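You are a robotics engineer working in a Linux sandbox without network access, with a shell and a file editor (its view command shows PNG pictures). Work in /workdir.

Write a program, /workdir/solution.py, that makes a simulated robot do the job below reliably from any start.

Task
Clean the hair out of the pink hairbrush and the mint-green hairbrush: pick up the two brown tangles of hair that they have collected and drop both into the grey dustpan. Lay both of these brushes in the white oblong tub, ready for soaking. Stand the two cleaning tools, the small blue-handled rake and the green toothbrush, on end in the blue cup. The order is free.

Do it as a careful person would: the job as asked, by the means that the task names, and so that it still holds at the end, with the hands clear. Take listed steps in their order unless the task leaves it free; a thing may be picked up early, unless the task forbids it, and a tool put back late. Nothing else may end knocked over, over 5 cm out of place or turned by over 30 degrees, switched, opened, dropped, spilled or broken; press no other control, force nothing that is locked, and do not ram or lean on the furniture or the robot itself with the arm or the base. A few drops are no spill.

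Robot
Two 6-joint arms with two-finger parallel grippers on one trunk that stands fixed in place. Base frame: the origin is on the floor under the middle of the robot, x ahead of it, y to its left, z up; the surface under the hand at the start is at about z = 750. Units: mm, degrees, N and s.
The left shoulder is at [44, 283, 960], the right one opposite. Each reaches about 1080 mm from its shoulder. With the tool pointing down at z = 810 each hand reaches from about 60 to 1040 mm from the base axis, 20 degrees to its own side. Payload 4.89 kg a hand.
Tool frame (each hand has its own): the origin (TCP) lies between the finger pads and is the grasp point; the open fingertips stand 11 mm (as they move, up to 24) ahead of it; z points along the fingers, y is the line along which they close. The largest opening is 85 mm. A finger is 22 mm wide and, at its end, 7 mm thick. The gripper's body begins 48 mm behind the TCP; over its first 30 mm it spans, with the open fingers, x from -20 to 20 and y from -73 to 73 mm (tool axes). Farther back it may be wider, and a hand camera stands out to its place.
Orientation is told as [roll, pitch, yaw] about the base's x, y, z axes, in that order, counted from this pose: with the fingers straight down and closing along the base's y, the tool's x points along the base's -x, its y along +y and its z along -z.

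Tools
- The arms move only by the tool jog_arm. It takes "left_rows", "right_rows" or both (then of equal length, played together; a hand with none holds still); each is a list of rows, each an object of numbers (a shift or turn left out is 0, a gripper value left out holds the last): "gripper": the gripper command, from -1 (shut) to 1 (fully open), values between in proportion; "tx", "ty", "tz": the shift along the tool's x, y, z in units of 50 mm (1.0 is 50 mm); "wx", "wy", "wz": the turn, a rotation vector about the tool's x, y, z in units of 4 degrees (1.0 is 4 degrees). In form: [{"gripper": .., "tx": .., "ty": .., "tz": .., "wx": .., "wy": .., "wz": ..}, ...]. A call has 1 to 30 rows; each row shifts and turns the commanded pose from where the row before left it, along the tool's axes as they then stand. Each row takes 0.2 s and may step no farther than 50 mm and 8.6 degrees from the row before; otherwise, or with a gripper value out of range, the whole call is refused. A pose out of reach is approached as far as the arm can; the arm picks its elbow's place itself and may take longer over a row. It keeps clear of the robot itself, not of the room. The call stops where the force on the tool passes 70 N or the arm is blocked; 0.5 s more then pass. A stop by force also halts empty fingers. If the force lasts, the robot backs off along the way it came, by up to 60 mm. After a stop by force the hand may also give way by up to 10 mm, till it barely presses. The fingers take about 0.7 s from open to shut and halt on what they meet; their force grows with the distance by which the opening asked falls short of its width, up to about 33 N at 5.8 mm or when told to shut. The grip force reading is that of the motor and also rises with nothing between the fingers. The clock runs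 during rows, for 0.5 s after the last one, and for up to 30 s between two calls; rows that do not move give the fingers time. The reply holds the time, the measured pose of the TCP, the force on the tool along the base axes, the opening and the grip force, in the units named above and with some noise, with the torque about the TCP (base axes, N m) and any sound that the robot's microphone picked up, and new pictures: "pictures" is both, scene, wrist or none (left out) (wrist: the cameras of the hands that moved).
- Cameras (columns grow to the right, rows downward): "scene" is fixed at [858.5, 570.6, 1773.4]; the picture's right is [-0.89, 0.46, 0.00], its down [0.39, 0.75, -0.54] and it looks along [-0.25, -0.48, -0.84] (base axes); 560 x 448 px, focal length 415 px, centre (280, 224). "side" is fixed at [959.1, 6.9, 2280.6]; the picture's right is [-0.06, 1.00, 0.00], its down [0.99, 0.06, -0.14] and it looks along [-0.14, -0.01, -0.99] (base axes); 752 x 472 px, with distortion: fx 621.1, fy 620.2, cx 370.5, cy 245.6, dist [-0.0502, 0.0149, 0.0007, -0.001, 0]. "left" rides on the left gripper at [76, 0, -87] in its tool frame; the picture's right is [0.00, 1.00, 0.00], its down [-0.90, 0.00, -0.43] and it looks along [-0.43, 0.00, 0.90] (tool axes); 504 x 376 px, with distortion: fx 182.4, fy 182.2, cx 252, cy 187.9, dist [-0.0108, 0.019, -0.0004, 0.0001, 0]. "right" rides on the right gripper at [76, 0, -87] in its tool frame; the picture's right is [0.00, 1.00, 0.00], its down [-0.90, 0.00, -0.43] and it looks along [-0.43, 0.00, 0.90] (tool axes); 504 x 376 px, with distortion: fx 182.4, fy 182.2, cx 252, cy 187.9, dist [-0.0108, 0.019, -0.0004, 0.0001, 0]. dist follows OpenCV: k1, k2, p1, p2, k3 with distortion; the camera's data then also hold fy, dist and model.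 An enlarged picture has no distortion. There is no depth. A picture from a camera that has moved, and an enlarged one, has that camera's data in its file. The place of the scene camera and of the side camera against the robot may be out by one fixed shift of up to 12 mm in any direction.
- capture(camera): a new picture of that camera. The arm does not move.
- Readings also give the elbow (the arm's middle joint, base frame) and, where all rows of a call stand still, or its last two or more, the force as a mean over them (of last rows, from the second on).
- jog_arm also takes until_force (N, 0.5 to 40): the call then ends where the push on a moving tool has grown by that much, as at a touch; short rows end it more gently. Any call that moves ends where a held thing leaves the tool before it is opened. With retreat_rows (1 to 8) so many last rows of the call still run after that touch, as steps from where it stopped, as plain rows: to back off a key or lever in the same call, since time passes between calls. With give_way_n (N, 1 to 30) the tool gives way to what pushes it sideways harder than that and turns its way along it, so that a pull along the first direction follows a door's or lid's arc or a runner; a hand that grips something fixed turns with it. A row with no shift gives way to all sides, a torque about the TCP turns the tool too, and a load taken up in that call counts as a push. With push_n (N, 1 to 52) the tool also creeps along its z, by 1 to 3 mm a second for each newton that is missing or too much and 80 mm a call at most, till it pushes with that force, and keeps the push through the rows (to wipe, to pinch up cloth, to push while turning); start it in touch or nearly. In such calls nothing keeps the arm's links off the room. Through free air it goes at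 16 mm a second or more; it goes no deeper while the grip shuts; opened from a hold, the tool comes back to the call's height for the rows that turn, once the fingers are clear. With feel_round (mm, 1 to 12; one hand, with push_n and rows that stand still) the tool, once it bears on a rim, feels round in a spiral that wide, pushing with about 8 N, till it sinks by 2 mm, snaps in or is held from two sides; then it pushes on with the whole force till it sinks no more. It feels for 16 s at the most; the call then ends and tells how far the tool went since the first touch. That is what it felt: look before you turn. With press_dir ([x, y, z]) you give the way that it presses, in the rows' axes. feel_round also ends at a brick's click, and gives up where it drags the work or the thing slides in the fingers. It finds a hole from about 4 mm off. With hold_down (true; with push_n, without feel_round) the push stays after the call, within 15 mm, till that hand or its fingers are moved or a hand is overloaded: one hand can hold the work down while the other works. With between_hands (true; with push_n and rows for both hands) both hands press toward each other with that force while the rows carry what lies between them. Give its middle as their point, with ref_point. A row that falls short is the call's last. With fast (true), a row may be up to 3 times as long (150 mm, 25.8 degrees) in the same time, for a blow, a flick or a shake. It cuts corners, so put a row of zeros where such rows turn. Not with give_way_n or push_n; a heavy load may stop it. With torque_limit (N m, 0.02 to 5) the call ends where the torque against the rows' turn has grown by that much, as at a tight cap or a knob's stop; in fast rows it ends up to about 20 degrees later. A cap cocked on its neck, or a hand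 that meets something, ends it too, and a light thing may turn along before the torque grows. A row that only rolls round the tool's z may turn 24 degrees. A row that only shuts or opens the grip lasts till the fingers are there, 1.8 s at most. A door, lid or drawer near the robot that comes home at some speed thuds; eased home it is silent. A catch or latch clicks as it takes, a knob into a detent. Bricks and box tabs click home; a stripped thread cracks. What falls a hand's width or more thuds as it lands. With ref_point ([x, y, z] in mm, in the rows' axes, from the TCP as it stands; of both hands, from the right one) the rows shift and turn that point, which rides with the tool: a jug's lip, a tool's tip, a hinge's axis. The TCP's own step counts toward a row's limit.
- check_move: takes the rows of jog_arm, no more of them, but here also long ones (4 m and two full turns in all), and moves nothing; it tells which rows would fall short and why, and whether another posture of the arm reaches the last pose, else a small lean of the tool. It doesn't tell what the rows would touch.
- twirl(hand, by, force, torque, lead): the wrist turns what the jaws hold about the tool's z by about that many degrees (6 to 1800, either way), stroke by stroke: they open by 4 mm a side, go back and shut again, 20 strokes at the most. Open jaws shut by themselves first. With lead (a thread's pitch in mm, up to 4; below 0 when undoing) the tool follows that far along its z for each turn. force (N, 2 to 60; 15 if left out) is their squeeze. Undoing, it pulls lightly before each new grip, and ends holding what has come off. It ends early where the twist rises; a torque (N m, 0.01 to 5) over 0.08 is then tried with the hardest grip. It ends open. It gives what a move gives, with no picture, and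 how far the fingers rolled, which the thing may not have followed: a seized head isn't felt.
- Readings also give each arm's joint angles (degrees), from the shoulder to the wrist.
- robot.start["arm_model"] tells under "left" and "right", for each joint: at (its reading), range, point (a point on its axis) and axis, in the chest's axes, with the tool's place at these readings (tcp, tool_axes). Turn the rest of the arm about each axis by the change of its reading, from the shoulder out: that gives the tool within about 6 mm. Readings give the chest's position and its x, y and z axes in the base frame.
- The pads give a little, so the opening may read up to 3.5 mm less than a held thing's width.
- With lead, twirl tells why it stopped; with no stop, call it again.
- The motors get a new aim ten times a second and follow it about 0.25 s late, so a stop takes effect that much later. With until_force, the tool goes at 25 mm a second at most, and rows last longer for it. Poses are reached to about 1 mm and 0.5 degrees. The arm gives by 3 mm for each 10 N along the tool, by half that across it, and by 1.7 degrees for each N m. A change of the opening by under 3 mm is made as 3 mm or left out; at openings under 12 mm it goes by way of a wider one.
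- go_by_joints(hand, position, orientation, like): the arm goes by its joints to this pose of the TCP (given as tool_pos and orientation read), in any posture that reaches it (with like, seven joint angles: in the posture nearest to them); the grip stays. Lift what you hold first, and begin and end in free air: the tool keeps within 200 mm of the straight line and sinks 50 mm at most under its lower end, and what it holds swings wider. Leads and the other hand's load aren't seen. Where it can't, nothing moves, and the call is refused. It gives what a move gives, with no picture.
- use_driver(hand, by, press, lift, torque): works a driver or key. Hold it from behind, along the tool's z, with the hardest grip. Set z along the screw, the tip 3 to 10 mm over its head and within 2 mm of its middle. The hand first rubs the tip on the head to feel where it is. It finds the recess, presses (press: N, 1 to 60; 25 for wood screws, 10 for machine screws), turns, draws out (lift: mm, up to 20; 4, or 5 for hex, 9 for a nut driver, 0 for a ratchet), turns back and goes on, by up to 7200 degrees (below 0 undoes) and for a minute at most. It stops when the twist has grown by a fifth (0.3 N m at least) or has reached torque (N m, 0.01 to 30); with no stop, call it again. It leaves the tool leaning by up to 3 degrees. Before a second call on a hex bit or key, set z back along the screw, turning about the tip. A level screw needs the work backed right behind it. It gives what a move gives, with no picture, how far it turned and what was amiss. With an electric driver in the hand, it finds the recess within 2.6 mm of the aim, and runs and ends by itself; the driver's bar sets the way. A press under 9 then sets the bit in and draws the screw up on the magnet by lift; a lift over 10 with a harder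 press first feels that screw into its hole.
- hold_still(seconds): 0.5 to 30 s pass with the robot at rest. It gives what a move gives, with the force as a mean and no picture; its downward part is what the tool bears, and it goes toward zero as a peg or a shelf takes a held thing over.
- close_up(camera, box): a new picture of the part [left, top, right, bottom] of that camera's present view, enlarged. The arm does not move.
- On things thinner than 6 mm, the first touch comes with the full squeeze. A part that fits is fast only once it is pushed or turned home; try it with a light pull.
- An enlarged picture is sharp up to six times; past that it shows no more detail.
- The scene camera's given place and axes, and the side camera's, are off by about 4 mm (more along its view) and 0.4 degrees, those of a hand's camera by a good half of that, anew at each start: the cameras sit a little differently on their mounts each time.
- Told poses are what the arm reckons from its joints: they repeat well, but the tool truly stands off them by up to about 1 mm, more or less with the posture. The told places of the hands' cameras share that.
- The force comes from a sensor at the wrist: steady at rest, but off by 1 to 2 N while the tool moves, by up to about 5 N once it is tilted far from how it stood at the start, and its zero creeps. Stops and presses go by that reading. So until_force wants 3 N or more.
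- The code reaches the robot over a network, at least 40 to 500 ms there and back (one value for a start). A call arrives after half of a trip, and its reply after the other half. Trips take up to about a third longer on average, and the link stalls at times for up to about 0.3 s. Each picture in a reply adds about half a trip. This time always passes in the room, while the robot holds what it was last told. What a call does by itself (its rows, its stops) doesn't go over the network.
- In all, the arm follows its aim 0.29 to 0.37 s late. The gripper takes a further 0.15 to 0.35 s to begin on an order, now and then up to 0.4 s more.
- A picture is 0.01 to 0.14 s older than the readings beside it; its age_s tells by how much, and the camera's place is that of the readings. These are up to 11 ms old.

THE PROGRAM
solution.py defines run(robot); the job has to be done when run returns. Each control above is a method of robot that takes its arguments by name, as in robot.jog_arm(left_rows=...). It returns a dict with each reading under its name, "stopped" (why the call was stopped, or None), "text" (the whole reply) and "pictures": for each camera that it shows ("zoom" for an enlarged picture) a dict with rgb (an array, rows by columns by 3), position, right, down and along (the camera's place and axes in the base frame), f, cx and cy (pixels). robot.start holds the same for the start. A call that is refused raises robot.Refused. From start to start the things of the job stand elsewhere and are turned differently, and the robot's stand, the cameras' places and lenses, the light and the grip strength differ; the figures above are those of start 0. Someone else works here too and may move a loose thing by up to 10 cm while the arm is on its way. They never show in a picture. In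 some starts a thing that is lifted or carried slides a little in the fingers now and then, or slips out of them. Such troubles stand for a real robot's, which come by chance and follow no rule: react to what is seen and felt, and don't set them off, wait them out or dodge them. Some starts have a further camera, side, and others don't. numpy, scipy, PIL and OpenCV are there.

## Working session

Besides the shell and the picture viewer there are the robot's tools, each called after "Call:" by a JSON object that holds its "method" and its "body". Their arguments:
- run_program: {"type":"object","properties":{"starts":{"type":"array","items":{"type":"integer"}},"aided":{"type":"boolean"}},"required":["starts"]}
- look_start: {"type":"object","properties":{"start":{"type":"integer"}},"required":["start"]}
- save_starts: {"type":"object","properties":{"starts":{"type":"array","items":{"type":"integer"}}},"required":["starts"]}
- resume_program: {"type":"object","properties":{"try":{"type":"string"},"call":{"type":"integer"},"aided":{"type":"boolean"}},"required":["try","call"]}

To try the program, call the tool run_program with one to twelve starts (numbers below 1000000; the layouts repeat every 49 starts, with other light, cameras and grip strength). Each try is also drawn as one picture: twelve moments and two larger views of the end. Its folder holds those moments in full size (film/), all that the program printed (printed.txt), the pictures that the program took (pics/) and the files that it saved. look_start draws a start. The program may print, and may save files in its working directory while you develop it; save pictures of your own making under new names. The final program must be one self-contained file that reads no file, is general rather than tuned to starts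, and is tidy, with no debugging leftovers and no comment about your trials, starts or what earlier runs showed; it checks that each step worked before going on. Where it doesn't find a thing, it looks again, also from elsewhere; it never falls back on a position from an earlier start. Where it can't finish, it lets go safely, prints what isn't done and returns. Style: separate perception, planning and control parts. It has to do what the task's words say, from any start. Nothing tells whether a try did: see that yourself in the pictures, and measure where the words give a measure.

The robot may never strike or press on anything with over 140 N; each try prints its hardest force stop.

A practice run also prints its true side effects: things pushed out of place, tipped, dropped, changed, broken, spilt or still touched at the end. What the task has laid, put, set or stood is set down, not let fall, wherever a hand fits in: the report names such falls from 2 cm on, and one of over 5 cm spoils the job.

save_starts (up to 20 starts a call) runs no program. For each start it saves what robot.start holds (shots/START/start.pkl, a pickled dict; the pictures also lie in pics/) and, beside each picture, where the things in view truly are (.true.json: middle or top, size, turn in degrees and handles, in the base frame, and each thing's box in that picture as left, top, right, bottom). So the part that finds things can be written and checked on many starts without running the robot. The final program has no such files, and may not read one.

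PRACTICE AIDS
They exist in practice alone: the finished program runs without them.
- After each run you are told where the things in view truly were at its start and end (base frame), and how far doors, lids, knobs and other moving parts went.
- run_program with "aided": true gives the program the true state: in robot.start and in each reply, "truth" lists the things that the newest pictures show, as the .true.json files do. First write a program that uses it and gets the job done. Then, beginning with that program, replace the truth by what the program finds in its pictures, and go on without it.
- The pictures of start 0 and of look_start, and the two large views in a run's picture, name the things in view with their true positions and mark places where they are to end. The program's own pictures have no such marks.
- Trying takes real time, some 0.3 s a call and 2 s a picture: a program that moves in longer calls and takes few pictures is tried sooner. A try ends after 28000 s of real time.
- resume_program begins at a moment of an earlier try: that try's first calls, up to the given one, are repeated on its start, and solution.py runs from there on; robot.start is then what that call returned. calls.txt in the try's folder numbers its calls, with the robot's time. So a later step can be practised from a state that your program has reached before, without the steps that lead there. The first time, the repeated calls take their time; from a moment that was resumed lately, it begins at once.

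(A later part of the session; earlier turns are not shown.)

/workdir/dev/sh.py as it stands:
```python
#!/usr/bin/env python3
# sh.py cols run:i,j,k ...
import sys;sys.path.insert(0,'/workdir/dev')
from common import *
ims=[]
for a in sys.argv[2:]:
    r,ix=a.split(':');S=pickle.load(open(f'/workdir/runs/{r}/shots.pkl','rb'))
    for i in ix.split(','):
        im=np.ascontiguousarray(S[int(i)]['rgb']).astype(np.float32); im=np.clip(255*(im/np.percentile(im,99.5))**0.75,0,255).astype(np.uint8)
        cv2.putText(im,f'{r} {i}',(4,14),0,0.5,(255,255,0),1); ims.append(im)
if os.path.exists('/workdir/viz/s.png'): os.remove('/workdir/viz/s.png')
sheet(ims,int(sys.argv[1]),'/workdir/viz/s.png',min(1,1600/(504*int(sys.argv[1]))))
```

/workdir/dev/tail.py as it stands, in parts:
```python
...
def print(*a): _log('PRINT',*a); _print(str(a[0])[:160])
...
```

```bash
cd /workdir/dev; cat lg.sh; cat tail.py; cat sab2.py; grep -n "PRINT\|SABOTAGE" ../runs/024_start165/log.txt | cut -c1-200
```

```text
#!/bin/bash
# usage: lg.sh run from to
awk -v a=$2 -v b=$3 '$1>=a && $1<=b' /workdir/runs/$1/log.txt | grep -v " survey \|/park\|survey/" | sed -E 's/^ *([0-9.]+) +[0-9]+ +/\1 /; s/hairbrush//; s/the commanded pose is now the measured one//; s/ jog / /; s/, / /g; s/\/home_in//' | cut -c1-${4:-190}


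# ---------------- development harness ----------------
import pickle, time, sys, traceback
_N={PINK:PINK,MINT:MINT,RAKE:'brush-cleaning rake',TOOTHBRUSH:'old toothbrush',TUB:'soaking tub',DUSTPAN:'dustpan',CUP:'plastic cup'}
_L=[];_S=[];_T={};_J=[None];_t0=time.time()
def _log(*a):
    j=_J[0]; _L.append('%6.1f %4.0f '%(j.hands.reading['t'] if j else 0,time.time()-_t0)+' '.join(str(x) for x in a))
_print=print
def print(*a): _log('PRINT',*a); _print(str(a[0])[:160])
def _stack(): return '/'.join(f.name for f in traceback.extract_stack() if f.name in('survey','pinch','drop_in_dustpan','draw_nearer','pick_up','put_down','leave_in_cup','let_go_safely','home_in','park','feel','withdraw','hover','search','press_on','stop_holding','search_tangles','look_into_cup'))
def _short(t): return (t.get('centre',t.get('top')),t.get('yaw'),t.get('tilt'))
class _Spy:
    def __init__(s,r): s._r=r; s.start=r.start; s.Refused=r.Refused; s.n=0
    def __getattr__(s,name):
        def call(**kw):
            r=getattr(s._r,name)(**kw); s.n+=1; j=_J[0]
            if name in('capture','close_up'):
                p=dict(list(r['pictures'].values())[0]);h=kw['camera']
                p.update(cam=h,truth=r.get('truth'),tag=_stack(),call=s.n,load=(j.load.way.hand,j.load.name,j.load.pose) if j.load else None,poses=dict(j.scene.poses),counter=j.scene.counter)
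                if h in HANDS: p.update(tool=j.hands.tool(h),opening=j.hands.opening(h))
                p['rgb']=np.asarray(p['rgb'],np.uint8); _S.append(p)
                _log('#%d'%s.n,name,h,p['tag'],'shot',len(_S)-1)
                for t in r.get('truth') or []:
                    o=_T.get(t['name'])
                    if 'top' in t and o: t=dict(t,centre=t['top'][:2]+[787.])
                    if o and np.abs(np.subtract(_short(o)[0],_short(t)[0]))[:2 if 'tub' in t['name'] else 3].max()>2: _log('      TRUTH',t['name'],_short(t))
                    _T[t['name']]=t
            else:
                h='left' if 'left_rows' in kw else 'right'; rows=kw.get(h+'_rows',[])
                _log('#%d'%s.n,name[:3],h[0],len(rows),_stack(),r[h+'_tool_pos'],[round(x) for x in r[h+'_orientation']],'w',r[h+'_gripper_width'],'F',r[h+'_wrist_force'],r['stopped'] or '',*[(k,v) for k,v in r.items() if 'sound' in k or 'heard' in k or 'micro' in k])
            return r
        return call
def _err(name,pose):
    t=_T.get(_N[name])
    if not t: return ''
    c=_short(t)[0]; d=inverse(flat(c[0],c[1],0 if name==CUP else t['yaw']+180*(name==TOOTHBRUSH)))@pose; per={TUB:180,CUP:1e-9}.get(name,360)
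    return 'err %.1f %.1f %.1f'%(d[0,3],d[1,3],(yaw_of(d)+per/2)%per-per/2)
_locate=locate
def locate(views,name,*a,**k):
    f=_locate(views,name,*a,**k); pose,score=f
    if sys._getframe(1).f_code.co_name!='is_unmoved': _log('      locate',name,pose[:3,3].round(),round(yaw_of(pose)),'score %.2f'%score,_err(name,pose))
    return f
_lp=locate_propped
def locate_propped(views,name,*a,**k):
    f=_lp(views,name,*a,**k); pose,score=f; _log('      propped',name,pose[:3,3].round(),round(yaw_of(pose)),'pitch %d'%np.degrees(np.arcsin(-pose[2,0])),'score %.2f'%score,_err(name,pose)); return f
_fih=slid_pose
def slid_pose(view,name,tool,held,*a):
    pose=_fih(view,name,tool,held,*a)
    if pose is None: return pose
    d=inverse(held)@pose; t=_T.get(_N[name])
    e='' if not t else 'tilt true %d fit %d'%(t['tilt'],np.degrees(np.arccos((tool@pose)[2,2])))
    _log('      SLID',name,d[:3,3].round(1),'pitch %.1f'%np.degrees(np.arctan2(d[0,2],d[0,0])),e); return pose
_ft=Scene.find_tangles
def _ft2(s,*a,**k):
    f=_ft(s,*a,**k); _log('      tangles',[(t.point.round().astype(int).tolist(),*t[1:]) for t in f],'true',[np.int_(_T[n]['centre']).tolist() for n in _T if 'tangle' in n]); return f
Scene.find_tangles=_ft2
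_ji=Job.__init__
def _ji2(s,r): _ji(s,r); _J[0]=s; _log('camera',{h:e.round(1).tolist() for h,e in s.hands.camera_errors.items()})
Job.__init__=_ji2
_run=run
def run(robot):
    try: _run(_Spy(robot))
    except BaseException: _log(traceback.format_exc()); raise
    finally:
        open('log.txt','w').write('\n'.join(_L)+'\n'); pickle.dump(_S,open('shots.pkl','wb'))
_sl=Scene.is_unmoved
def _sl2(s,v,n):
    r=_sl(s,v,n)
    if not r: _log('      MOVED',n)
    return r
Scene.is_unmoved=_sl2
_fs=Scene.find_standing
def _fs2(s,v):
    _fs(s,v); _log('      standing',{n:round(yaw_of(p)) for n,p in s.standing.items()})
Scene.find_standing=_fs2
_pd=Job.put_down
def _pd2(s,goal):
    if not hasattr(s,'rng'):
        s.rng=np.random.default_rng(int(np.asarray(s.hands.robot.start['pictures']['left']['rgb']).sum()))
        s.sab=set(s.rng.choice(RODS,2,replace=False))
    if s.load.name in s.sab and goal.vessel:
        s.sab.discard(s.load.name); hand=s.load.way.hand; way=s.planner.lenient_release(s.load,goal)
        s.park(other_hand(hand))
        path=way and s.planner.path(hand,s.hands.tool(hand),way.look,20,carry(s.load.pose,skin(s.load.name)),s.hands.tool(other_hand(hand)))
        if path is not None:
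            s.move(hand,path[:int(len(path)*s.rng.uniform(.45,1.15))]); _log('SABOTAGE',s.load.name)
            s.hands.set_opening(hand,60); s.hands.set_opening(hand,0); s.check_grip()
    return _pd(s,goal)
Job.put_down=_pd2
146: 246.5  592 SABOTAGE pink hairbrush
149: 249.9  597 PRINT pink hairbrush: it is not in the fingers
268: 446.9 1073 SABOTAGE toothbrush
271: 451.1 1079 PRINT toothbrush: it is not in the fingers
313: 530.6 1307 PRINT toothbrush: the toothbrush didn't come along
371: 638.4 1584 PRINT toothbrush: the toothbrush didn't come along
428: 743.1 1795 PRINT toothbrush: the toothbrush didn't come along
469: 812.5 1922 PRINT toothbrush: the toothbrush didn't come along
527: 908.2 2088 PRINT toothbrush: the toothbrush didn't come along
592:1006.3 2273 PRINT toothbrush: the toothbrush didn't come along
622:1055.8 2359 PRINT Not done: toothbrush
```

```bash
cd /workdir/dev; grep -n "PRINT\|SABOTAGE" ../runs/024_start163/log.txt | cut -c1-200;  grep -n "PRINT\|SABOTAGE" ../runs/024_start166/log.txt | cut -c1-200
```

```text
91: 173.4  507 SABOTAGE mint hairbrush
94: 177.8  512 PRINT mint hairbrush: it is not in the fingers
156: 300.1  813 SABOTAGE pink hairbrush
159: 304.2  819 PRINT pink hairbrush: it is not in the fingers
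279: 517.6 1326 PRINT toothbrush: it is not in the fingers
362: 658.3 1649 PRINT The job is done.
91: 168.0  476 SABOTAGE mint hairbrush
94: 173.4  482 PRINT mint hairbrush: it is not in the fingers
246: 453.9 1064 SABOTAGE toothbrush
249: 457.9 1069 PRINT toothbrush: it is not in the fingers
292: 538.1 1271 PRINT toothbrush: the toothbrush is no longer where it was
334: 620.7 1505 PRINT toothbrush: the toothbrush didn't come along
376: 696.8 1666 PRINT toothbrush: the toothbrush is no longer where it was
418: 772.0 1817 PRINT toothbrush: the toothbrush didn't come along
460: 850.3 1959 PRINT toothbrush: the toothbrush didn't come along
501: 927.1 2088 PRINT toothbrush: the toothbrush didn't come along
531: 980.9 2178 PRINT Not done: toothbrush
```

```bash
cd /workdir/dev; ./lg.sh 024_start165 440 750 200
```

```text
441.7 #192 r 17  [1053.0 -353.0 1026.1] [4 -35 -6] w 10.8 F [0.4 -0.2 -1.2] 
446.9 SABOTAGE toothbrush
446.9 #193 r 1  [1053.0 -353.0 1026.1] [4 -35 -6] w 59.8 F [0.2 -0.2 -1.1]  ('heard' 'thud')
449.5 #194 r 1  [1052.9 -352.9 1025.7] [4 -35 -6] w 0.0 F [0.7 -0.1 -1.0] 
451.1 PRINT toothbrush: it is not in the fingers
453.6 TRUTH old toothbrush ([1111.0 -424.0 758.0] -44.0 11)
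462.1 locate tub [937. 230. 750.] 3 score 0.97 err -0.5 -0.3 -0.4
462.1 locate dustpan [ 615. -258.  750.] 92 score 1.02 err -5.5 -0.5 -0.3
462.1 locate cup [1118. -323.  750.] 6 score 0.96 err 0.3 -4.4 -0.0
462.1 locate mint  [942. 192. 750.] -179 score 0.57 err -4.4 0.9 -1.0
462.1 locate pink  [937. 265. 750.] 2 score 0.88 err 1.9 -1.0 0.5
462.1 locate rake [1191. -336.  750.] 173 score 0.28 err -61.4 12.1 -5.4
462.1 locate toothbrush [1112. -430.  750.] 135 score 0.68 err -5.1 3.8 -1.0
462.1 tangles [([663 -210 760] 'dustpan') ([558 -218 760] 'dustpan')] true [[662 -206 760] [560 -218 759]]
493.9 locate toothbrush [1113. -426.  750.] 136 score 0.82 err -2.9 0.4 -0.4
493.9 propped toothbrush [1112. -426.  750.] 137 pitch -2 score 0.83 err -2.1 0.3 0.9
493.9 #213 r 4 draw_nearer/press_on [1027.4 -376.7 884.8] [0 -30 0] w 85.0 F [0.5 0.3 0.0] 
513.0 #214 capture right draw_nearer/press_on shot 79
513.0 locate toothbrush [1113. -426.  750.] 136 score 0.78 err -2.8 -0.4 -0.3
513.0 #215 r 5 draw_nearer/press_on/hover [1057.4 -371.8 804.7] [0 -30 0] w 0.0 F [0.6 -0.1 0.1] 
517.4 #216 capture right draw_nearer/press_on shot 80
517.4 #217 r 5 draw_nearer/press_on/feel [1057.8 -373.2 785.7] [0 -30 0] w 0.0 F [0.8 -0.4 0.3] stopped in row 5 (right hand): the force on the tool changed by as much as was asked; the commanded pose
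520.6 #218 r 3 draw_nearer/press_on [1057.7 -373.2 785.4] [0 -30 0] w 0.0 F [0.1 0.8 5.3] 
522.0 #219 r 17 draw_nearer/press_on [933.3 -340.9 775.9] [0 -31 -1] w 0.0 F [4.7 -2.0 7.0] 
526.2 #220 r 8 draw_nearer/withdraw [902.4 -338.7 881.6] [0 -30 0] w 0.0 F [0.6 -0.2 -0.3] 
528.6 #221 r 1 draw_nearer [902.1 -338.8 881.8] [0 -30 0] w 84.7 F [0.6 -0.2 -0.6] 
530.6 #222 capture right draw_nearer shot 81
530.6 locate toothbrush [1114. -428.  750.] 135 score 0.60 err -5.2 0.7 0.4
530.6 PRINT toothbrush: the toothbrush didn't come along
543.3 locate tub [937. 230. 750.] 2 score 1.00 err 0.2 0.2 -0.7
543.3 locate dustpan [ 615. -258.  750.] 92 score 1.05 err -5.5 -0.4 -0.2
543.3 locate cup [1118. -323.  750.] 0 score 0.96 err 0.5 -4.3 -0.0
543.3 locate mint  [940. 191. 750.] -178 score 0.42 err -2.2 2.1 -0.1
543.3 locate pink  [936. 264. 750.] 2 score 0.83 err 1.4 -2.2 0.3
543.3 locate rake [1231. -356.  750.] -20 score 0.48 err -102.5 30.5 162.0
543.3 locate toothbrush [1112. -431.  750.] 134 score 0.67 err -5.4 3.8 -0.7
543.3 tangles [([662 -209 760] 'dustpan') ([559 -219 760] 'dustpan')] true [[662 -206 760] [560 -218 759]]
543.3 locate mint  [996. 142. 750.] -2 score 0.29 err -55.9 53.3 176.3
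543.3 locate mint  [ 476. -221.  750.] 93 score 0.30 err 475.9 397.6 -88.8
543.3 locate mint  [704. 615. 750.] 89 score 0.26 err 219.1 -429.6 -93.0
543.3 locate mint  [940. 191. 750.] -178 score 0.68 err -1.9 2.1 0.0
575.9 locate mint  [942. 193. 750.] -178 score 0.83 err -3.6 -0.2 -0.3
575.9 propped mint  [939. 193. 752.] -178 pitch 0 score 0.85 err -1.4 -0.1 -0.1
606.4 locate toothbrush [1112. -427.  750.] 134 score 0.83 err -3.0 1.4 -1.2
606.4 propped toothbrush [1112. -427.  750.] 135 pitch -1 score 0.84 err -2.4 1.2 0.0
606.4 #251 r 4 draw_nearer/press_on [1048.9 -396.4 884.9] [0 -30 0] w 84.7 F [0.8 -0.7 -0.5] 
621.7 #252 capture right draw_nearer/press_on shot 98
621.7 locate toothbrush [1113. -427.  750.] 134 score 0.81 err -3.8 0.6 -1.1
621.7 #253 r 5 draw_nearer/press_on/hover [1079.6 -393.7 805.2] [0 -30 0] w 0.0 F [0.7 -0.8 -0.1] 
626.0 #254 capture right draw_nearer/press_on shot 99
626.0 #255 r 5 draw_nearer/press_on/feel [1080.0 -394.0 786.4] [0 -30 0] w 0.0 F [0.2 0.2 2.9] 
628.6 #256 r 3 draw_nearer/press_on [1080.0 -393.9 786.4] [0 -30 0] w 0.0 F [-0.6 -0.2 5.9] 
630.0 #257 r 17 draw_nearer/press_on [955.2 -361.6 775.9] [0 -31 0] w 0.0 F [4.4 -2.1 5.2] 
634.2 #258 r 8 draw_nearer/withdraw [925.4 -361.5 881.9] [0 -29 -1] w 0.0 F [1.4 -0.3 -1.0] 
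636.6 #259 r 1 draw_nearer [925.3 -361.6 882.4] [0 -29 -1] w 85.0 F [1.0 -0.2 -0.3] 
638.4 #260 capture right draw_nearer shot 100
638.4 TRUTH old toothbrush ([1107.0 -421.0 758.0] -46.0 0)
638.4 locate toothbrush [1108. -427.  750.] 131 score 0.58 err -4.4 3.4 -2.6
638.4 PRINT toothbrush: the toothbrush didn't come along
651.6 locate tub [937. 228. 750.] 3 score 0.96 err -0.0 1.6 -0.5
651.6 locate dustpan [ 614. -258.  750.] 92 score 1.03 err -4.8 -0.1 -0.4
651.6 locate cup [1119. -324.  750.] 2 score 0.97 err 1.0 -5.2 -0.0
651.6 locate mint  [944. 194. 750.] 179 score 0.44 err -6.4 -0.5 -2.7
651.6 locate pink  [938. 264. 750.] 3 score 0.85 err 2.5 -1.7 1.0
651.6 locate rake [1220. -349.  750.] -11 score 0.41 err -90.9 23.8 170.7
651.6 locate toothbrush [1109. -427.  750.] 135 score 0.66 err -5.7 3.0 1.2
651.6 tangles [([663 -208 760] 'dustpan') ([559 -219 760] 'dustpan')] true [[662 -206 760] [560 -218 759]]
651.6 locate mint  [940. 211. 750.] -175 score 0.31 err -2.3 -18.3 3.4
651.6 locate mint  [ 478. -225.  750.] 88 score 0.33 err 474.1 402.0 -93.7
651.6 locate mint  [673. 543. 750.] -85 score 0.27 err 253.0 -359.4 93.1
651.6 locate mint  [940. 193. 750.] 180 score 0.64 err -2.0 -0.2 -2.0
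680.8 locate mint  [941. 192. 750.] -177 score 0.80 err -3.2 1.6 0.9
680.8 propped mint  [938. 191. 755.] -177 pitch 0 score 0.83 err 0.1 1.5 1.1
710.7 locate toothbrush [1108. -424.  750.] 134 score 0.85 err -2.5 1.3 -0.0
710.7 propped toothbrush [1108. -423.  749.] 135 pitch -2 score 0.86 err -2.2 0.8 1.2
710.7 #289 r 12 draw_nearer/press_on [1010.0 -369.7 879.8] [30 0 -90] w 85.0 F [1.4 -0.1 -0.2] 
726.8 #290 capture right draw_nearer/press_on shot 117
726.8 locate toothbrush [1106. -422.  750.] 135 score 0.78 err -0.5 1.3 1.2
726.8 #291 r 5 draw_nearer/press_on/hover [1037.6 -369.6 801.4] [30 0 -90] w 0.0 F [0.9 0.1 -0.1] 
729.6 #292 capture right draw_nearer/press_on shot 118
729.6 #293 r 5 draw_nearer/press_on/feel [1047.3 -369.3 782.2] [30 0 -90] w 0.0 F [1.6 0.3 0.3] 
733.1 #294 r 3 draw_nearer/press_on [1046.8 -369.7 782.1] [30 0 -90] w 0.0 F [1.1 0.6 5.4] 
734.5 #295 r 17 draw_nearer/press_on [922.9 -338.4 772.5] [31 0 -90] w 0.0 F [5.7 -1.6 6.3] 
738.7 #296 r 8 draw_nearer/withdraw [881.9 -335.1 875.7] [30 0 -90] w 0.0 F [1.6 -0.6 -1.2] 
741.1 #297 r 1 draw_nearer [881.9 -335.0 876.0] [29 0 -90] w 85.0 F [1.6 -0.5 -0.9] 
743.1 #298 capture right draw_nearer shot 119
743.1 locate toothbrush [1108. -424.  750.] 136 score 0.63 err -2.0 2.1 1.3
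743.1 PRINT toothbrush: the toothbrush didn't come along
```

```bash
cd /workdir/dev; ./lg.sh 024_start163 170 260 200; sed -n 94,125p ../runs/024_start163/log.txt | cut -c1-160 | grep -v jog
```

```text
173.4 SABOTAGE mint 
173.4 #67 r 1  [570.5 89.9 941.3] [14 6 48] w 60.4 F [-0.1 0.4 -0.5] 
175.3 #68 r 1  [570.6 89.9 941.3] [14 6 48] w 0.0 F [0.1 0.3 -0.5] 
177.8 PRINT mint : it is not in the fingers
180.6 TRUTH mint  ([573.0 123.0 768.0] 57.0 0)
190.1 locate tub [582. 120. 750.] 75 score 1.08 err -0.1 -0.3 0.6
190.1 locate dustpan [ 502. -215.  750.] -88 score 1.05 err -2.5 2.2 0.1
190.1 locate cup [ 989. -358.  750.] -4 score 1.01 err 3.0 1.8 -0.0
190.1 locate mint  [572. 123. 750.] 59 score 0.74 err 0.1 0.7 2.3
190.1 locate pink  [ 773. -269.  750.] 1 score 0.95 err 2.4 0.2 -0.3
190.1 locate rake [369. 323. 750.] -69 score 0.97 err -1.1 0.1 0.3
190.1 locate toothbrush [341. 113. 750.] -111 score 0.77 err 0.1 -0.1 0.1
190.1 tangles [([458 -262 760] 'dustpan') ([538 -263 760] 'dustpan')] true [[455 -262 759] [534 -265 759]]
221.9 locate mint  [575. 125. 750.] 57 score 0.89 err 2.2 -0.7 0.2
221.9 propped mint  [574. 124. 754.] 57 pitch 1 score 0.92 err 1.6 -0.3 -0.0
221.9 #87 r 4 pick_up [581.3 134.8 879.9] [0 20 57] w 85.1 F [1.2 -0.5 -0.4] 
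246.6 #88 capture right pick_up shot 32
246.6 locate mint  [573. 125. 750.] 59 score 0.91 err 1.8 1.3 1.5
246.6 #89 r 5 pick_up/hover [573.6 118.4 804.6] [6 20 61] w 44.5 F [1.2 0.4 -0.6] 
250.6 #90 capture right pick_up shot 33
250.6 #91 r 6 pick_up/feel [571.5 118.8 780.3] [5 20 60] w 44.5 F [0.8 -0.2 0.2] 
254.4 #92 r 1 pick_up [572.0 118.9 781.2] [5 20 60] w 21.7 F [2.0 -0.6 2.1] 
256.2 #93 r 7 pick_up/withdraw [586.3 131.2 880.2] [5 20 60] w 21.7 F [1.2 0.2 -1.3] 
258.7 #94 r 4 put_down [652.2 106.9 967.4] [-22 18 67] w 21.3 F [0.7 -0.2 -1.3] 
 177.8  512 PRINT mint hairbrush: it is not in the fingers
 180.6  518 #70 close_up right survey shot 22
 180.6  518       TRUTH mint hairbrush ([573.0, 123.0, 768.0], 57.0, 0)
 183.7  523 #72 close_up right survey shot 23
 186.8  528 #74 close_up left survey shot 24
 190.1  532 #76 close_up left survey shot 25
 190.1  540       locate tub [582. 120. 750.] 75 score 1.08 err -0.1 -0.3 0.6
 190.1  557       locate dustpan [ 502. -215.  750.] -88 score 1.05 err -2.5 2.2 0.1
 190.1  561       locate cup [ 989. -358.  750.] -4 score 1.01 err 3.0 1.8 -0.0
 190.1  569       locate mint hairbrush [572. 123. 750.] 59 score 0.74 err 0.1 0.7 2.3
 190.1  573       locate pink hairbrush [ 773. -269.  750.] 1 score 0.95 err 2.4 0.2 -0.3
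 190.1  574       locate rake [369. 323. 750.] -69 score 0.97 err -1.1 0.1 0.3
 190.1  577       locate toothbrush [341. 113. 750.] -111 score 0.77 err 0.1 -0.1 0.1
 190.1  577       tangles [([458, -262, 760], 'dustpan'), ([538, -263, 760], 'dustpan')] true [[455, -262, 759], [534, -265, 759]]
 215.6  601 #79 capture right survey/search shot 26
 215.6  603 #80 close_up right survey/search shot 27
 218.7  607 #82 capture right survey/search shot 28
 218.7  610 #83 close_up right survey/search shot 29
 221.9  614 #85 capture right survey/search shot 30
 221.9  616 #86 close_up right survey/search shot 31
 221.9  624       locate mint hairbrush [575. 125. 750.] 57 score 0.89 err 2.2 -0.7 0.2
 221.9  679       propped mint hairbrush [574. 124. 754.] 57 pitch 1 score 0.92 err 1.6 -0.3 -0.0
 246.6  702 #88 capture right pick_up/home_in shot 32
```

```bash
cd /workdir/dev; ./lg.sh 024_start163 258 420 170; ls ../runs/024_start163; cat ../runs/024_start163/printed.txt | tail -20
```

```text
258.7 #94 r 4 put_down [652.2 106.9 967.4] [-22 18 67] w 21.3 F [0.7 -0.2 -1.3] 
260.6 #95 capture right put_down shot 34
260.6 TRUTH soaking tub ([572.0 126.0 787.0] 73.0 None)
260.6 TRUTH mint  ([658.0 112.0 955.0] 75.0 29)
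260.6 locate tub [573. 125. 750.] 73 score 1.25 err -0.6 -0.8 -0.1
260.6 #96 r 7 put_down/hover [561.3 122.7 884.4] [-22 18 65] w 21.3 F [1.1 -0.1 -0.8] 
264.9 #97 capture right put_down shot 35
264.9 TRUTH mint  ([567.0 128.0 872.0] 73.0 29)
264.9 #98 r 20 put_down/feel [594.6 112.7 794.9] [-23 19 65] w 21.3 F [0.7 0.0 -0.9] 
271.6 #99 r 1 put_down [594.3 111.8 794.7] [-23 19 65] w 33.2 F [0.6 0.1 -0.5] 
273.3 #100 r 15 put_down/withdraw [642.9 109.3 968.1] [-22 18 65] w 33.2 F [0.6 0.1 -0.7] 
277.3 #101 r 1 put_down [642.7 109.3 968.2] [-22 18 65] w 85.1 F [0.4 -0.1 -0.8] 
279.1 #102 capture right put_down shot 36
279.1 TRUTH mint  ([611.0 113.0 768.0] 72.0 0)
279.1 locate mint  [612. 114. 750.] 72 score 0.84 err 1.6 -0.8 -0.4
279.1 #103 r 10 pick_up [764.6 -269.0 880.5] [0 0 1] w 85.1 F [0.0 0.2 0.1] 
285.5 #104 capture right pick_up shot 37
285.5 locate pink  [ 772. -268.  750.] 2 score 0.97 err 1.4 1.4 1.1
285.5 #105 r 5 pick_up/hover [763.0 -267.3 800.4] [0 0 2] w 44.5 F [0.0 0.1 0.6] 
289.4 #106 capture right pick_up shot 38
289.4 #107 r 6 pick_up/feel [762.4 -268.1 774.1] [0 0 2] w 44.5 F [-0.3 0.2 0.6] 
293.2 #108 r 1 pick_up [762.5 -268.1 774.3] [0 0 2] w 22.4 F [-0.2 0.2 0.8] 
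294.9 #109 r 8 pick_up/withdraw [762.2 -268.3 879.6] [0 0 2] w 22.4 F [-0.3 0.0 0.0] 
297.5 #110 r 7  [597.1 -17.1 927.6] [12 3 46] w 22.4 F [0.6 0.1 -0.4] 
300.1 SABOTAGE pink 
300.1 #111 r 1  [597.2 -17.1 927.5] [12 3 46] w 60.4 F [0.2 0.1 0.1] 
301.9 #112 r 1  [597.2 -17.1 927.5] [12 3 46] w 0.0 F [0.3 -0.1 0.1] 
304.2 PRINT pink : it is not in the fingers
307.3 TRUTH pink  ([620.0 -127.0 761.0] -49.0 172)
317.2 locate tub [572. 128. 750.] 73 score 1.13 err 1.0 0.3 -0.3
317.2 locate dustpan [ 501. -216.  750.] -88 score 0.98 err -2.4 1.5 0.3
317.2 locate cup [ 988. -359.  750.] 3 score 0.99 err 2.5 1.3 -0.0
317.2 locate mint  [610. 113. 750.] 73 score 0.72 err -1.0 0.1 1.2
317.2 locate pink  [ 621. -125.  750.] -47 score 0.79 err -0.8 2.3 1.6
317.2 locate rake [368. 323. 750.] -69 score 0.96 err -1.2 -0.2 0.2
317.2 locate toothbrush [340. 113. 750.] -111 score 0.80 err 0.7 -1.3 0.2
317.2 tangles [([457 -262 760] 'dustpan') ([538 -264 760] 'dustpan')] true [[455 -262 759] [534 -265 759]]
348.5 locate pink  [ 621. -123.  750.] -48 score 0.97 err -2.3 2.9 0.9
348.5 propped pink  [ 621. -124.  761.] -49 pitch -4 score 1.06 err -1.5 2.0 0.4
375.5 #132 l 19 pick_up [610.9 -110.9 888.6] [0 -4 -49] w 85.1 F [-0.2 1.1 0.1] 
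380.5 #133 capture left pick_up shot 49
380.5 locate pink  [ 620. -126.  761.] -49 score 1.06 err -0.9 0.5 -0.4
380.5 #134 l 5 pick_up/hover [612.7 -117.4 810.1] [0 -5 -50] w 44.1 F [-0.4 0.9 0.2] 
384.6 #135 capture left pick_up shot 50
384.6 #136 l 6 pick_up/feel [611.7 -116.1 784.6] [0 -4 -49] w 44.1 F [-0.2 0.8 0.4] 
388.3 #137 l 1 pick_up [611.7 -116.2 784.8] [0 -4 -49] w 21.7 F [-0.1 0.6 0.5] 
390.2 #138 l 8 pick_up/withdraw [609.5 -114.2 889.7] [0 -4 -50] w 21.7 F [-0.1 0.7 -1.1] 
392.8 #139 l 8 put_down [502.6 160.2 958.8] [-20 0 -107] w 21.7 F [-1.0 -0.6 0.5] 
395.5 #140 capture left put_down shot 51
395.5 TRUTH pink  ([491.0 152.0 936.0] -106.0 161)
395.5 locate tub [574. 129. 750.] 72 score 1.16 err 2.5 -1.0 -0.5
395.5 #141 l 6 put_down/hover [582.9 137.9 875.9] [-20 0 -107] w 21.7 F [-1.1 -0.4 0.9] 
399.7 #142 capture left put_down shot 52
399.7 TRUTH pink  ([572.0 130.0 853.0] -106.0 160)
399.7 #143 l 20 put_down/feel [553.0 147.7 790.8] [-20 0 -107] w 21.7 F [-1.1 -0.1 0.6] stopped in row 20 (left hand): the force on the tool changed by as much as was ask
406.4 #144 l 1 put_down [553.1 147.7 791.1] [-20 0 -107] w 32.9 F [-1.0 -0.3 1.2] 
408.0 #145 l 14 put_down/withdraw [505.0 161.3 959.4] [-20 0 -107] w 32.9 F [-0.6 -0.3 1.2] 
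411.9 #146 l 1 put_down [505.0 161.3 959.5] [-20 0 -107] w 85.1 F [-0.6 -0.2 1.0] 
413.7 #147 capture left put_down shot 53
413.7 TRUTH pink  ([540.0 140.0 765.0] -107.0 170)
413.7 locate pink  [540. 140. 750.] -108 score 0.96 err 0.4 -0.2 -0.6
419.8 #149 r 22 pick_up [366.8 325.8 880.6] [0 -10 111] w 85.1 F [-0.3 0.8 0.6] 
calls.txt
film
film.png
log.txt
pics
printed.txt
shots.pkl
solution.py
mint hairbrush: it is not in the fingers
pink hairbrush: it is not in the fingers
toothbrush: it is not in the fingers
The job is done.
```

```bash
cd /workdir/dev; python3 sh.py 3 024_start165:79,80,81,98,99,100 >/dev/null; python3 -c "
from PIL import Image; print(Image.open('../viz/s.png').size)"
```

```text
(1512, 752)
```

View /workdir/viz/s.png

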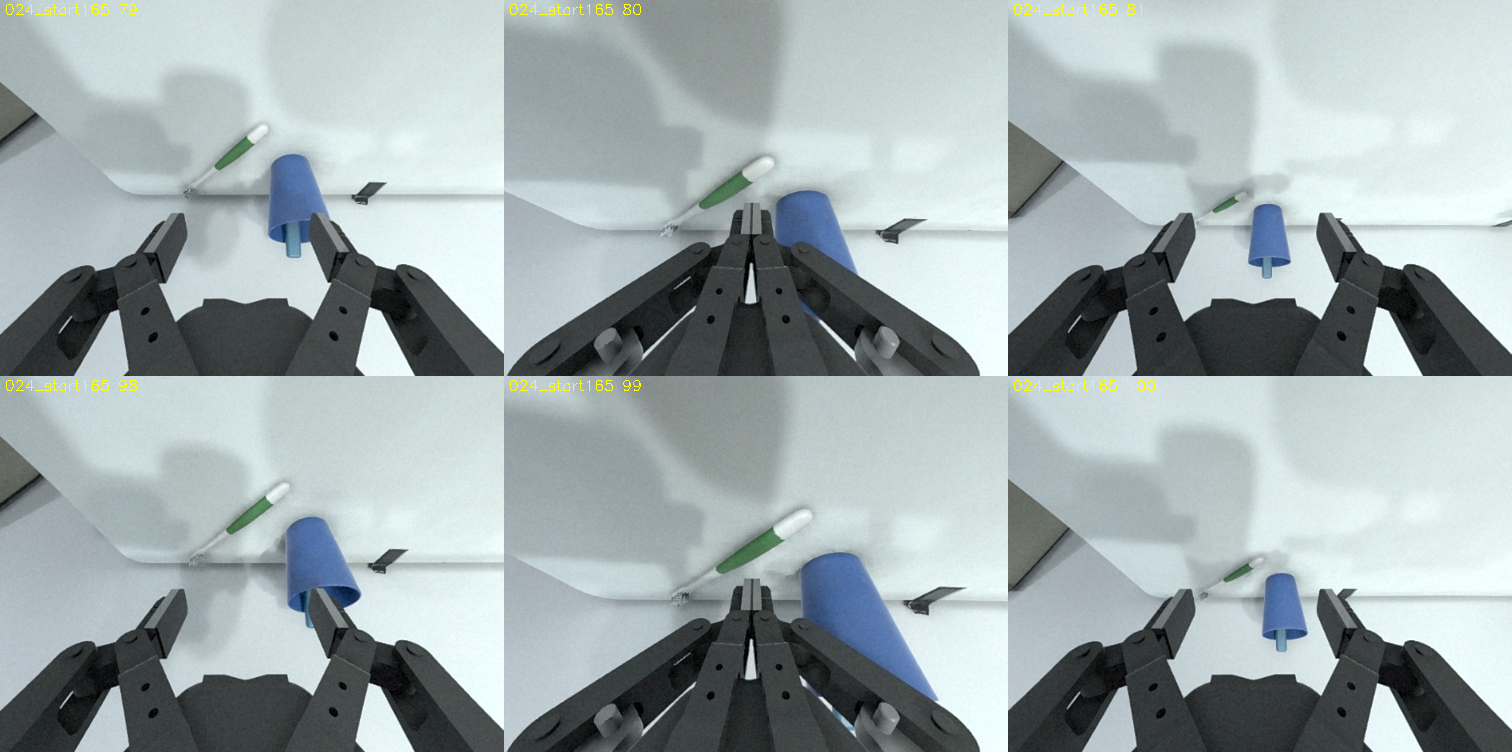

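```bash
cd /workdir/runs; for f in 01[5-9]_*/log.txt 02*/log.txt; do awk -v f=$f '/capture .* draw_nearer shot/{flag=1;next} flag&&/locate|TRUTH|PRINT/{print f, $0; if(/locate/) flag=0}' $f; done | cut -c1-150 | sed 's/  */ /g' | head -70; cd ../dev; ./lg.sh 024_start166 450 700 170 | grep -v "locate \(tub\|dust\|mint\|pink\|rake\)\|tangles"
```

```text
016_start1/log.txt 96.6 256 TRUTH round hair tangle ([989.0, -250.0, 781.0], None, None)
016_start1/log.txt 96.6 256 TRUTH pink hairbrush ([946.0, -167.0, 764.0], -63.0, 0)
016_start1/log.txt 96.6 257 locate pink hairbrush [ 949. -170. 750.] -62 score 0.86 err 3.8 1.2 1.0
016_start10/log.txt 215.2 582 TRUTH mint hairbrush ([875.0, -128.0, 764.0], -81.0, 0)
016_start10/log.txt 215.2 583 locate mint hairbrush [ 875. -125. 750.] -81 score 0.73 err -3.3 0.7 -0.3
016_start13/log.txt 44.8 102 TRUTH long hair tangle ([850.0, 6.0, 794.0], None, None)
016_start13/log.txt 44.8 102 TRUTH mint hairbrush ([878.0, 7.0, 764.0], -167.0, 0)
016_start13/log.txt 44.8 104 locate mint hairbrush [881. 15. 750.] -170 score 0.51 err -5.0 -6.7 -3.3
016_start23/log.txt 161.7 335 TRUTH long hair tangle ([795.0, 87.0, 794.0], None, None)
016_start23/log.txt 161.7 335 TRUTH mint hairbrush ([826.0, 78.0, 764.0], 175.0, 0)
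016_start23/log.txt 161.7 336 locate mint hairbrush [829. 77. 750.] 175 score 0.62 err -3.4 1.0 0.2
016_start3/log.txt 50.8 102 TRUTH long hair tangle ([929.0, 119.0, 794.0], None, None)
016_start3/log.txt 50.8 102 TRUTH mint hairbrush ([900.0, 106.0, 764.0], 35.0, 0)
016_start3/log.txt 50.8 105 locate mint hairbrush [898. 109. 750.] 38 score 0.75 err 0.4 3.5 3.2
016_start3/log.txt 159.6 403 TRUTH round hair tangle ([1070.0, -223.0, 755.0], None, None)
016_start3/log.txt 159.6 403 TRUTH pink hairbrush ([955.0, -99.0, 764.0], -97.0, 0)
016_start3/log.txt 159.6 404 locate pink hairbrush [955. -96. 750.] -97 score 0.81 err -2.6 0.2 0.2
016_start8/log.txt 48.3 103 TRUTH round hair tangle ([978.0, -98.0, 781.0], None, None)
016_start8/log.txt 48.3 103 TRUTH pink hairbrush ([888.0, -118.0, 764.0], 12.0, 0)
016_start8/log.txt 48.3 105 locate pink hairbrush [ 887. -118. 750.] 11 score 0.95 err -0.9 -0.0 -0.6
016_start8/log.txt 183.1 380 TRUTH long hair tangle ([928.0, 119.0, 794.0], None, None)
016_start8/log.txt 183.1 380 TRUTH mint hairbrush ([925.0, 88.0, 764.0], 96.0, 0)
016_start8/log.txt 183.1 380 locate mint hairbrush [927. 85. 750.] 95 score 0.82 err -3.2 -1.7 -0.6
019_start1/log.txt 91.7 295 TRUTH round hair tangle ([990.0, -249.0, 781.0], None, None)
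019_start1/log.txt 91.7 295 TRUTH pink hairbrush ([946.0, -167.0, 764.0], -63.0, 0)
019_start1/log.txt 91.7 295 locate pink hairbrush [ 948. -171. 750.] -63 score 0.85 err 3.8 -0.2 -0.3
019_start13/log.txt 44.1 122 TRUTH long hair tangle ([848.0, 8.0, 794.0], None, None)
019_start13/log.txt 44.1 122 TRUTH mint hairbrush ([879.0, 9.0, 764.0], -166.0, 0)
019_start13/log.txt 44.1 122 locate mint hairbrush [882. 12. 750.] -168 score 0.58 err -3.7 -2.6 -2.3
019_start14/log.txt 94.2 356 TRUTH round hair tangle ([852.0, -44.0, 755.0], None, None)
019_start14/log.txt 94.2 356 TRUTH pink hairbrush ([972.0, -35.0, 764.0], -165.0, 0)
019_start14/log.txt 94.2 357 locate pink hairbrush [974. -34. 750.] -166 score 1.01 err -2.8 -0.7 -0.6
019_start23/log.txt 95.9 338 TRUTH long hair tangle ([822.0, 103.0, 794.0], None, None)
019_start23/log.txt 95.9 338 TRUTH mint hairbrush ([852.0, 94.0, 764.0], 175.0, 0)
019_start23/log.txt 95.9 338 locate mint hairbrush [856. 92. 750.] 176 score 0.60 err -4.2 2.0 1.0
019_start25/log.txt 48.2 134 TRUTH long hair tangle ([853.0, 55.0, 794.0], None, None)
019_start25/log.txt 48.2 134 TRUTH mint hairbrush ([828.0, 72.0, 764.0], -23.0, 0)
019_start25/log.txt 48.2 135 locate mint hairbrush [829. 75. 750.] -22 score 0.80 err -0.4 2.7 1.1
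019_start25/log.txt 137.0 452 TRUTH round hair tangle ([838.0, -163.0, 781.0], None, None)
019_start25/log.txt 137.0 452 TRUTH pink hairbrush ([876.0, -248.0, 764.0], 113.0, 0)
019_start25/log.txt 137.0 453 locate pink hairbrush [ 876. -248. 750.] 113 score 0.87 err -0.6 -0.3 0.3
019_start31/log.txt 43.4 115 TRUTH long hair tangle ([951.0, -24.0, 794.0], None, None)
019_start31/log.txt 43.4 115 TRUTH mint hairbrush ([943.0, -55.0, 764.0], 87.0, 0)
019_start31/log.txt 43.4 116 locate mint hairbrush [944. -56. 750.] 87 score 0.86 err -0.8 -0.9 0.4
019_start8/log.txt 49.3 112 TRUTH round hair tangle ([981.0, -63.0, 781.0], None, None)
019_start8/log.txt 49.3 112 TRUTH pink hairbrush ([891.0, -84.0, 764.0], 12.0, 0)
019_start8/log.txt 49.3 113 locate pink hairbrush [890. -83. 750.] 12 score 0.93 err -0.5 0.8 0.2
019_start8/log.txt 143.4 405 TRUTH long hair tangle ([938.0, 152.0, 794.0], None, None)
019_start8/log.txt 143.4 405 TRUTH mint hairbrush ([936.0, 122.0, 764.0], 97.0, 0)
019_start8/log.txt 143.4 406 locate mint hairbrush [936. 119. 750.] 97 score 0.80 err -3.3 -0.1 0.1
020_start52/log.txt 45.0 97 TRUTH long hair tangle ([929.0, 118.0, 794.0], None, None)
020_start52/log.txt 45.0 97 TRUTH mint hairbrush ([900.0, 105.0, 764.0], 35.0, 0)
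020_start52/log.txt 45.0 100 locate mint hairbrush [902. 104. 750.] 34 score 0.75 err 1.3 -2.2 -0.6
020_start52/log.txt 125.1 322 TRUTH round hair tangle ([1070.0, -226.0, 755.0], None, None)
020_start52/log.txt 125.1 322 TRUTH pink hairbrush ([957.0, -98.0, 764.0], -96.0, 0)
020_start52/log.txt 125.1 323 locate pink hairbrush [959. -98. 750.] -95 score 0.99 err -0.5 1.7 1.4
020_start55/log.txt 99.7 299 TRUTH long hair tangle ([865.0, 137.0, 794.0], None, None)
020_start55/log.txt 99.7 299 TRUTH mint hairbrush ([869.0, 169.0, 764.0], -87.0, 0)
020_start55/log.txt 99.7 300 locate mint hairbrush [870. 169. 750.] -87 score 0.84 err -0.1 1.4 0.2
020_start58/log.txt 101.8 262 TRUTH long hair tangle ([919.0, 105.0, 794.0], None, None)
020_start58/log.txt 101.8 262 TRUTH mint hairbrush ([898.0, 81.0, 764.0], 60.0, 0)
020_start58/log.txt 101.8 263 locate mint hairbrush [900. 80. 750.] 60 score 0.75 err 0.0 -2.0 -0.2
020_start60/log.txt 109.1 274 TRUTH round hair tangle ([835.0, -174.0, 781.0], None, None)
020_start60/log.txt 109.1 274 TRUTH pink hairbrush ([744.0, -191.0, 764.0], 10.0, 0)
020_start60/log.txt 109.1 275 locate pink hairbrush [ 745. -191. 750.] 10 score 0.98 err 1.5 0.2 -0.4
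020_start66/log.txt 181.7 495 TRUTH pink hairbrush ([861.0, -160.0, 764.0], 89.0, 0)
020_start66/log.txt 181.7 496 locate pink hairbrush [ 861. -160. 750.] 88 score 0.97 err -0.3 -0.4 -0.6
021_start75/log.txt 93.4 266 TRUTH round hair tangle ([816.0, -111.0, 755.0], None, None)
021_start75/log.txt 93.4 266 TRUTH pink hairbrush ([931.0, -167.0, 764.0], 152.0, 0)
021_start75/log.txt 93.4 267 locate pink hairbrush [ 934. -166. 750.] 152 score 0.89 err -2.1 -1.7 -0.3
453.9 SABOTAGE toothbrush
453.9 #176 r 1  [1033.7 -295.4 1030.6] [1 -36 0] w 60.0 F [0.3 -1.1 0.8]  ('heard' 'thud')
455.7 #177 r 1  [1033.7 -295.4 1030.6] [1 -36 0] w 0.0 F [0.2 -1.4 1.1] 
457.9 PRINT toothbrush: it is not in the fingers
460.4 TRUTH old toothbrush ([1100.0 -388.0 758.0] -68.0 11)
470.2 locate cup [1075. -242.  750.] 1 score 0.90 err 4.3 0.6 0.0
470.2 locate toothbrush [1104. -388.  750.] 112 score 0.69 err -1.6 -3.9 -0.0
499.6 locate toothbrush [1103. -388.  750.] 112 score 0.85 err -1.2 -2.3 0.3
499.6 propped toothbrush [1102. -388.  750.] 114 pitch -3 score 0.86 err -1.3 -2.0 2.4
499.6 #196 r 4 draw_nearer/press_on [1058.5 -374.8 882.9] [0 -35 2] w 85.2 F [0.0 -0.5 0.7] 
519.3 #197 capture right draw_nearer/press_on shot 73
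519.3 locate toothbrush [1103. -389.  750.] 113 score 0.78 err -1.8 -2.0 0.9
519.3 #198 r 5 draw_nearer/press_on/hover [1091.3 -375.4 804.9] [0 -35 2] w 0.0 F [-0.1 -0.9 1.0] 
523.3 #199 capture right draw_nearer/press_on shot 74
523.3 #200 r 5 draw_nearer/press_on/feel [1092.6 -376.0 786.1] [0 -35 2] w 0.0 F [0.3 -1.1 2.3] stopped in row 5 (right hand): the force on the tool changed by as much as
527.4 #201 r 3 draw_nearer/press_on [1092.9 -375.9 786.0] [0 -35 2] w 0.0 F [-0.1 -1.0 6.0] 
529.0 #202 r 17 draw_nearer/press_on [962.0 -375.4 776.2] [0 -36 2] w 0.0 F [2.9 -1.2 5.5] 
533.4 #203 r 8 draw_nearer/withdraw [928.3 -376.3 880.4] [0 -35 1] w 0.0 F [0.0 -1.0 0.8] 
535.9 #204 r 1 draw_nearer [928.5 -376.4 880.7] [0 -35 1] w 85.2 F [0.1 -1.3 0.9] 
538.1 #205 capture right draw_nearer shot 75
538.1 TRUTH old toothbrush ([1096.0 -388.0 758.0] -68.0 11)
538.1 locate toothbrush [1100. -389.  750.] 116 score 0.45 err -2.8 -3.4 3.6
538.1 PRINT toothbrush: the toothbrush is no longer where it was
552.1 locate cup [1076. -243.  750.] 8 score 0.86 err 4.8 0.1 0.0
552.1 locate toothbrush [1102. -389.  750.] 112 score 0.69 err -3.4 -4.7 0.1
584.0 locate toothbrush [1099. -388.  750.] 113 score 0.85 err -1.1 -3.3 0.7
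584.0 propped toothbrush [1099. -388.  750.] 114 pitch -2 score 0.86 err -0.8 -3.2 2.5
584.0 #224 r 4 draw_nearer/press_on [1055.1 -375.9 882.6] [0 -35 2] w 85.2 F [-0.9 -1.1 0.6] 
602.6 #225 capture right draw_nearer/press_on shot 86
602.6 locate toothbrush [1099. -388.  750.] 113 score 0.77 err -1.3 -3.1 1.3
602.6 #226 r 5 draw_nearer/press_on/hover [1088.8 -374.3 805.2] [0 -35 2] w 0.0 F [-0.3 -1.0 1.2] 
606.6 #227 capture right draw_nearer/press_on shot 87
606.6 #228 r 5 draw_nearer/press_on/feel [1088.7 -374.5 786.0] [0 -35 2] w 0.0 F [0.9 -1.0 4.3] 
610.3 #229 r 3 draw_nearer/press_on [1088.9 -374.4 785.9] [0 -36 2] w 0.0 F [0.4 -1.1 6.4] 
611.9 #230 r 17 draw_nearer/press_on [962.6 -341.6 776.5] [0 -36 2] w 0.0 F [2.8 -1.4 5.8] 
616.2 #231 r 8 draw_nearer/withdraw [928.9 -341.8 879.5] [0 -35 2] w 0.0 F [-0.2 -1.4 0.3] 
618.7 #232 r 1 draw_nearer [929.0 -341.7 879.7] [0 -35 2] w 85.2 F [-0.3 -1.1 0.2] 
620.7 #233 capture right draw_nearer shot 88
620.7 TRUTH old toothbrush ([1091.0 -385.0 758.0] -68.0 11)
620.7 locate toothbrush [1092. -388.  750.] 109 score 0.51 err -3.2 -0.2 -3.5
620.7 PRINT toothbrush: the toothbrush didn't come along
634.8 locate cup [1075. -242.  750.] 7 score 0.89 err 4.0 0.5 -0.0
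634.8 locate toothbrush [1096. -387.  750.] 113 score 0.68 err -3.6 -4.1 0.8
662.7 locate toothbrush [1093. -385.  750.] 112 score 0.83 err -1.2 -1.8 0.4
662.7 propped toothbrush [1092. -385.  751.] 115 pitch -3 score 0.85 err -0.9 -1.2 3.0
662.7 #252 r 4 draw_nearer/press_on [1036.8 -347.3 883.4] [0 -35 2] w 85.2 F [-0.4 -1.3 0.7] 
678.3 #253 capture right draw_nearer/press_on shot 99
678.3 locate toothbrush [1094. -387.  750.] 113 score 0.76 err -2.9 -2.0 1.0
678.3 #254 r 5 draw_nearer/press_on/hover [1072.1 -344.3 804.8] [0 -35 2] w 0.0 F [-0.1 -1.4 1.1] 
682.4 #255 capture right draw_nearer/press_on shot 100
682.4 #256 r 5 draw_nearer/press_on/feel [1072.2 -345.6 787.3] [0 -35 2] w 0.0 F [-0.1 -1.4 1.7] stopped in row 5 (right hand): the force on the tool changed by as much a
686.0 #257 r 3 draw_nearer/press_on [1072.3 -345.4 787.2] [0 -35 2] w 0.0 F [-0.1 -1.2 5.4] 
687.6 #258 r 17 draw_nearer/press_on [947.0 -312.6 776.5] [0 -35 2] w 0.0 F [2.9 -2.2 5.0] 
692.0 #259 r 8 draw_nearer/withdraw [912.0 -312.5 879.2] [0 -35 2] w 0.0 F [-0.5 -1.2 0.2] 
694.6 #260 r 1 draw_nearer [912.1 -312.3 879.3] [0 -35 2] w 85.2 F [0.0 -1.1 0.4] 
696.8 #261 capture right draw_nearer shot 101
696.8 TRUTH old toothbrush ([1088.0 -384.0 758.0] -68.0 11)
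696.8 locate toothbrush [1090. -388.  750.] 109 score 0.48 err -4.0 -0.5 -2.9
696.8 PRINT toothbrush: the toothbrush is no longer where it was
```

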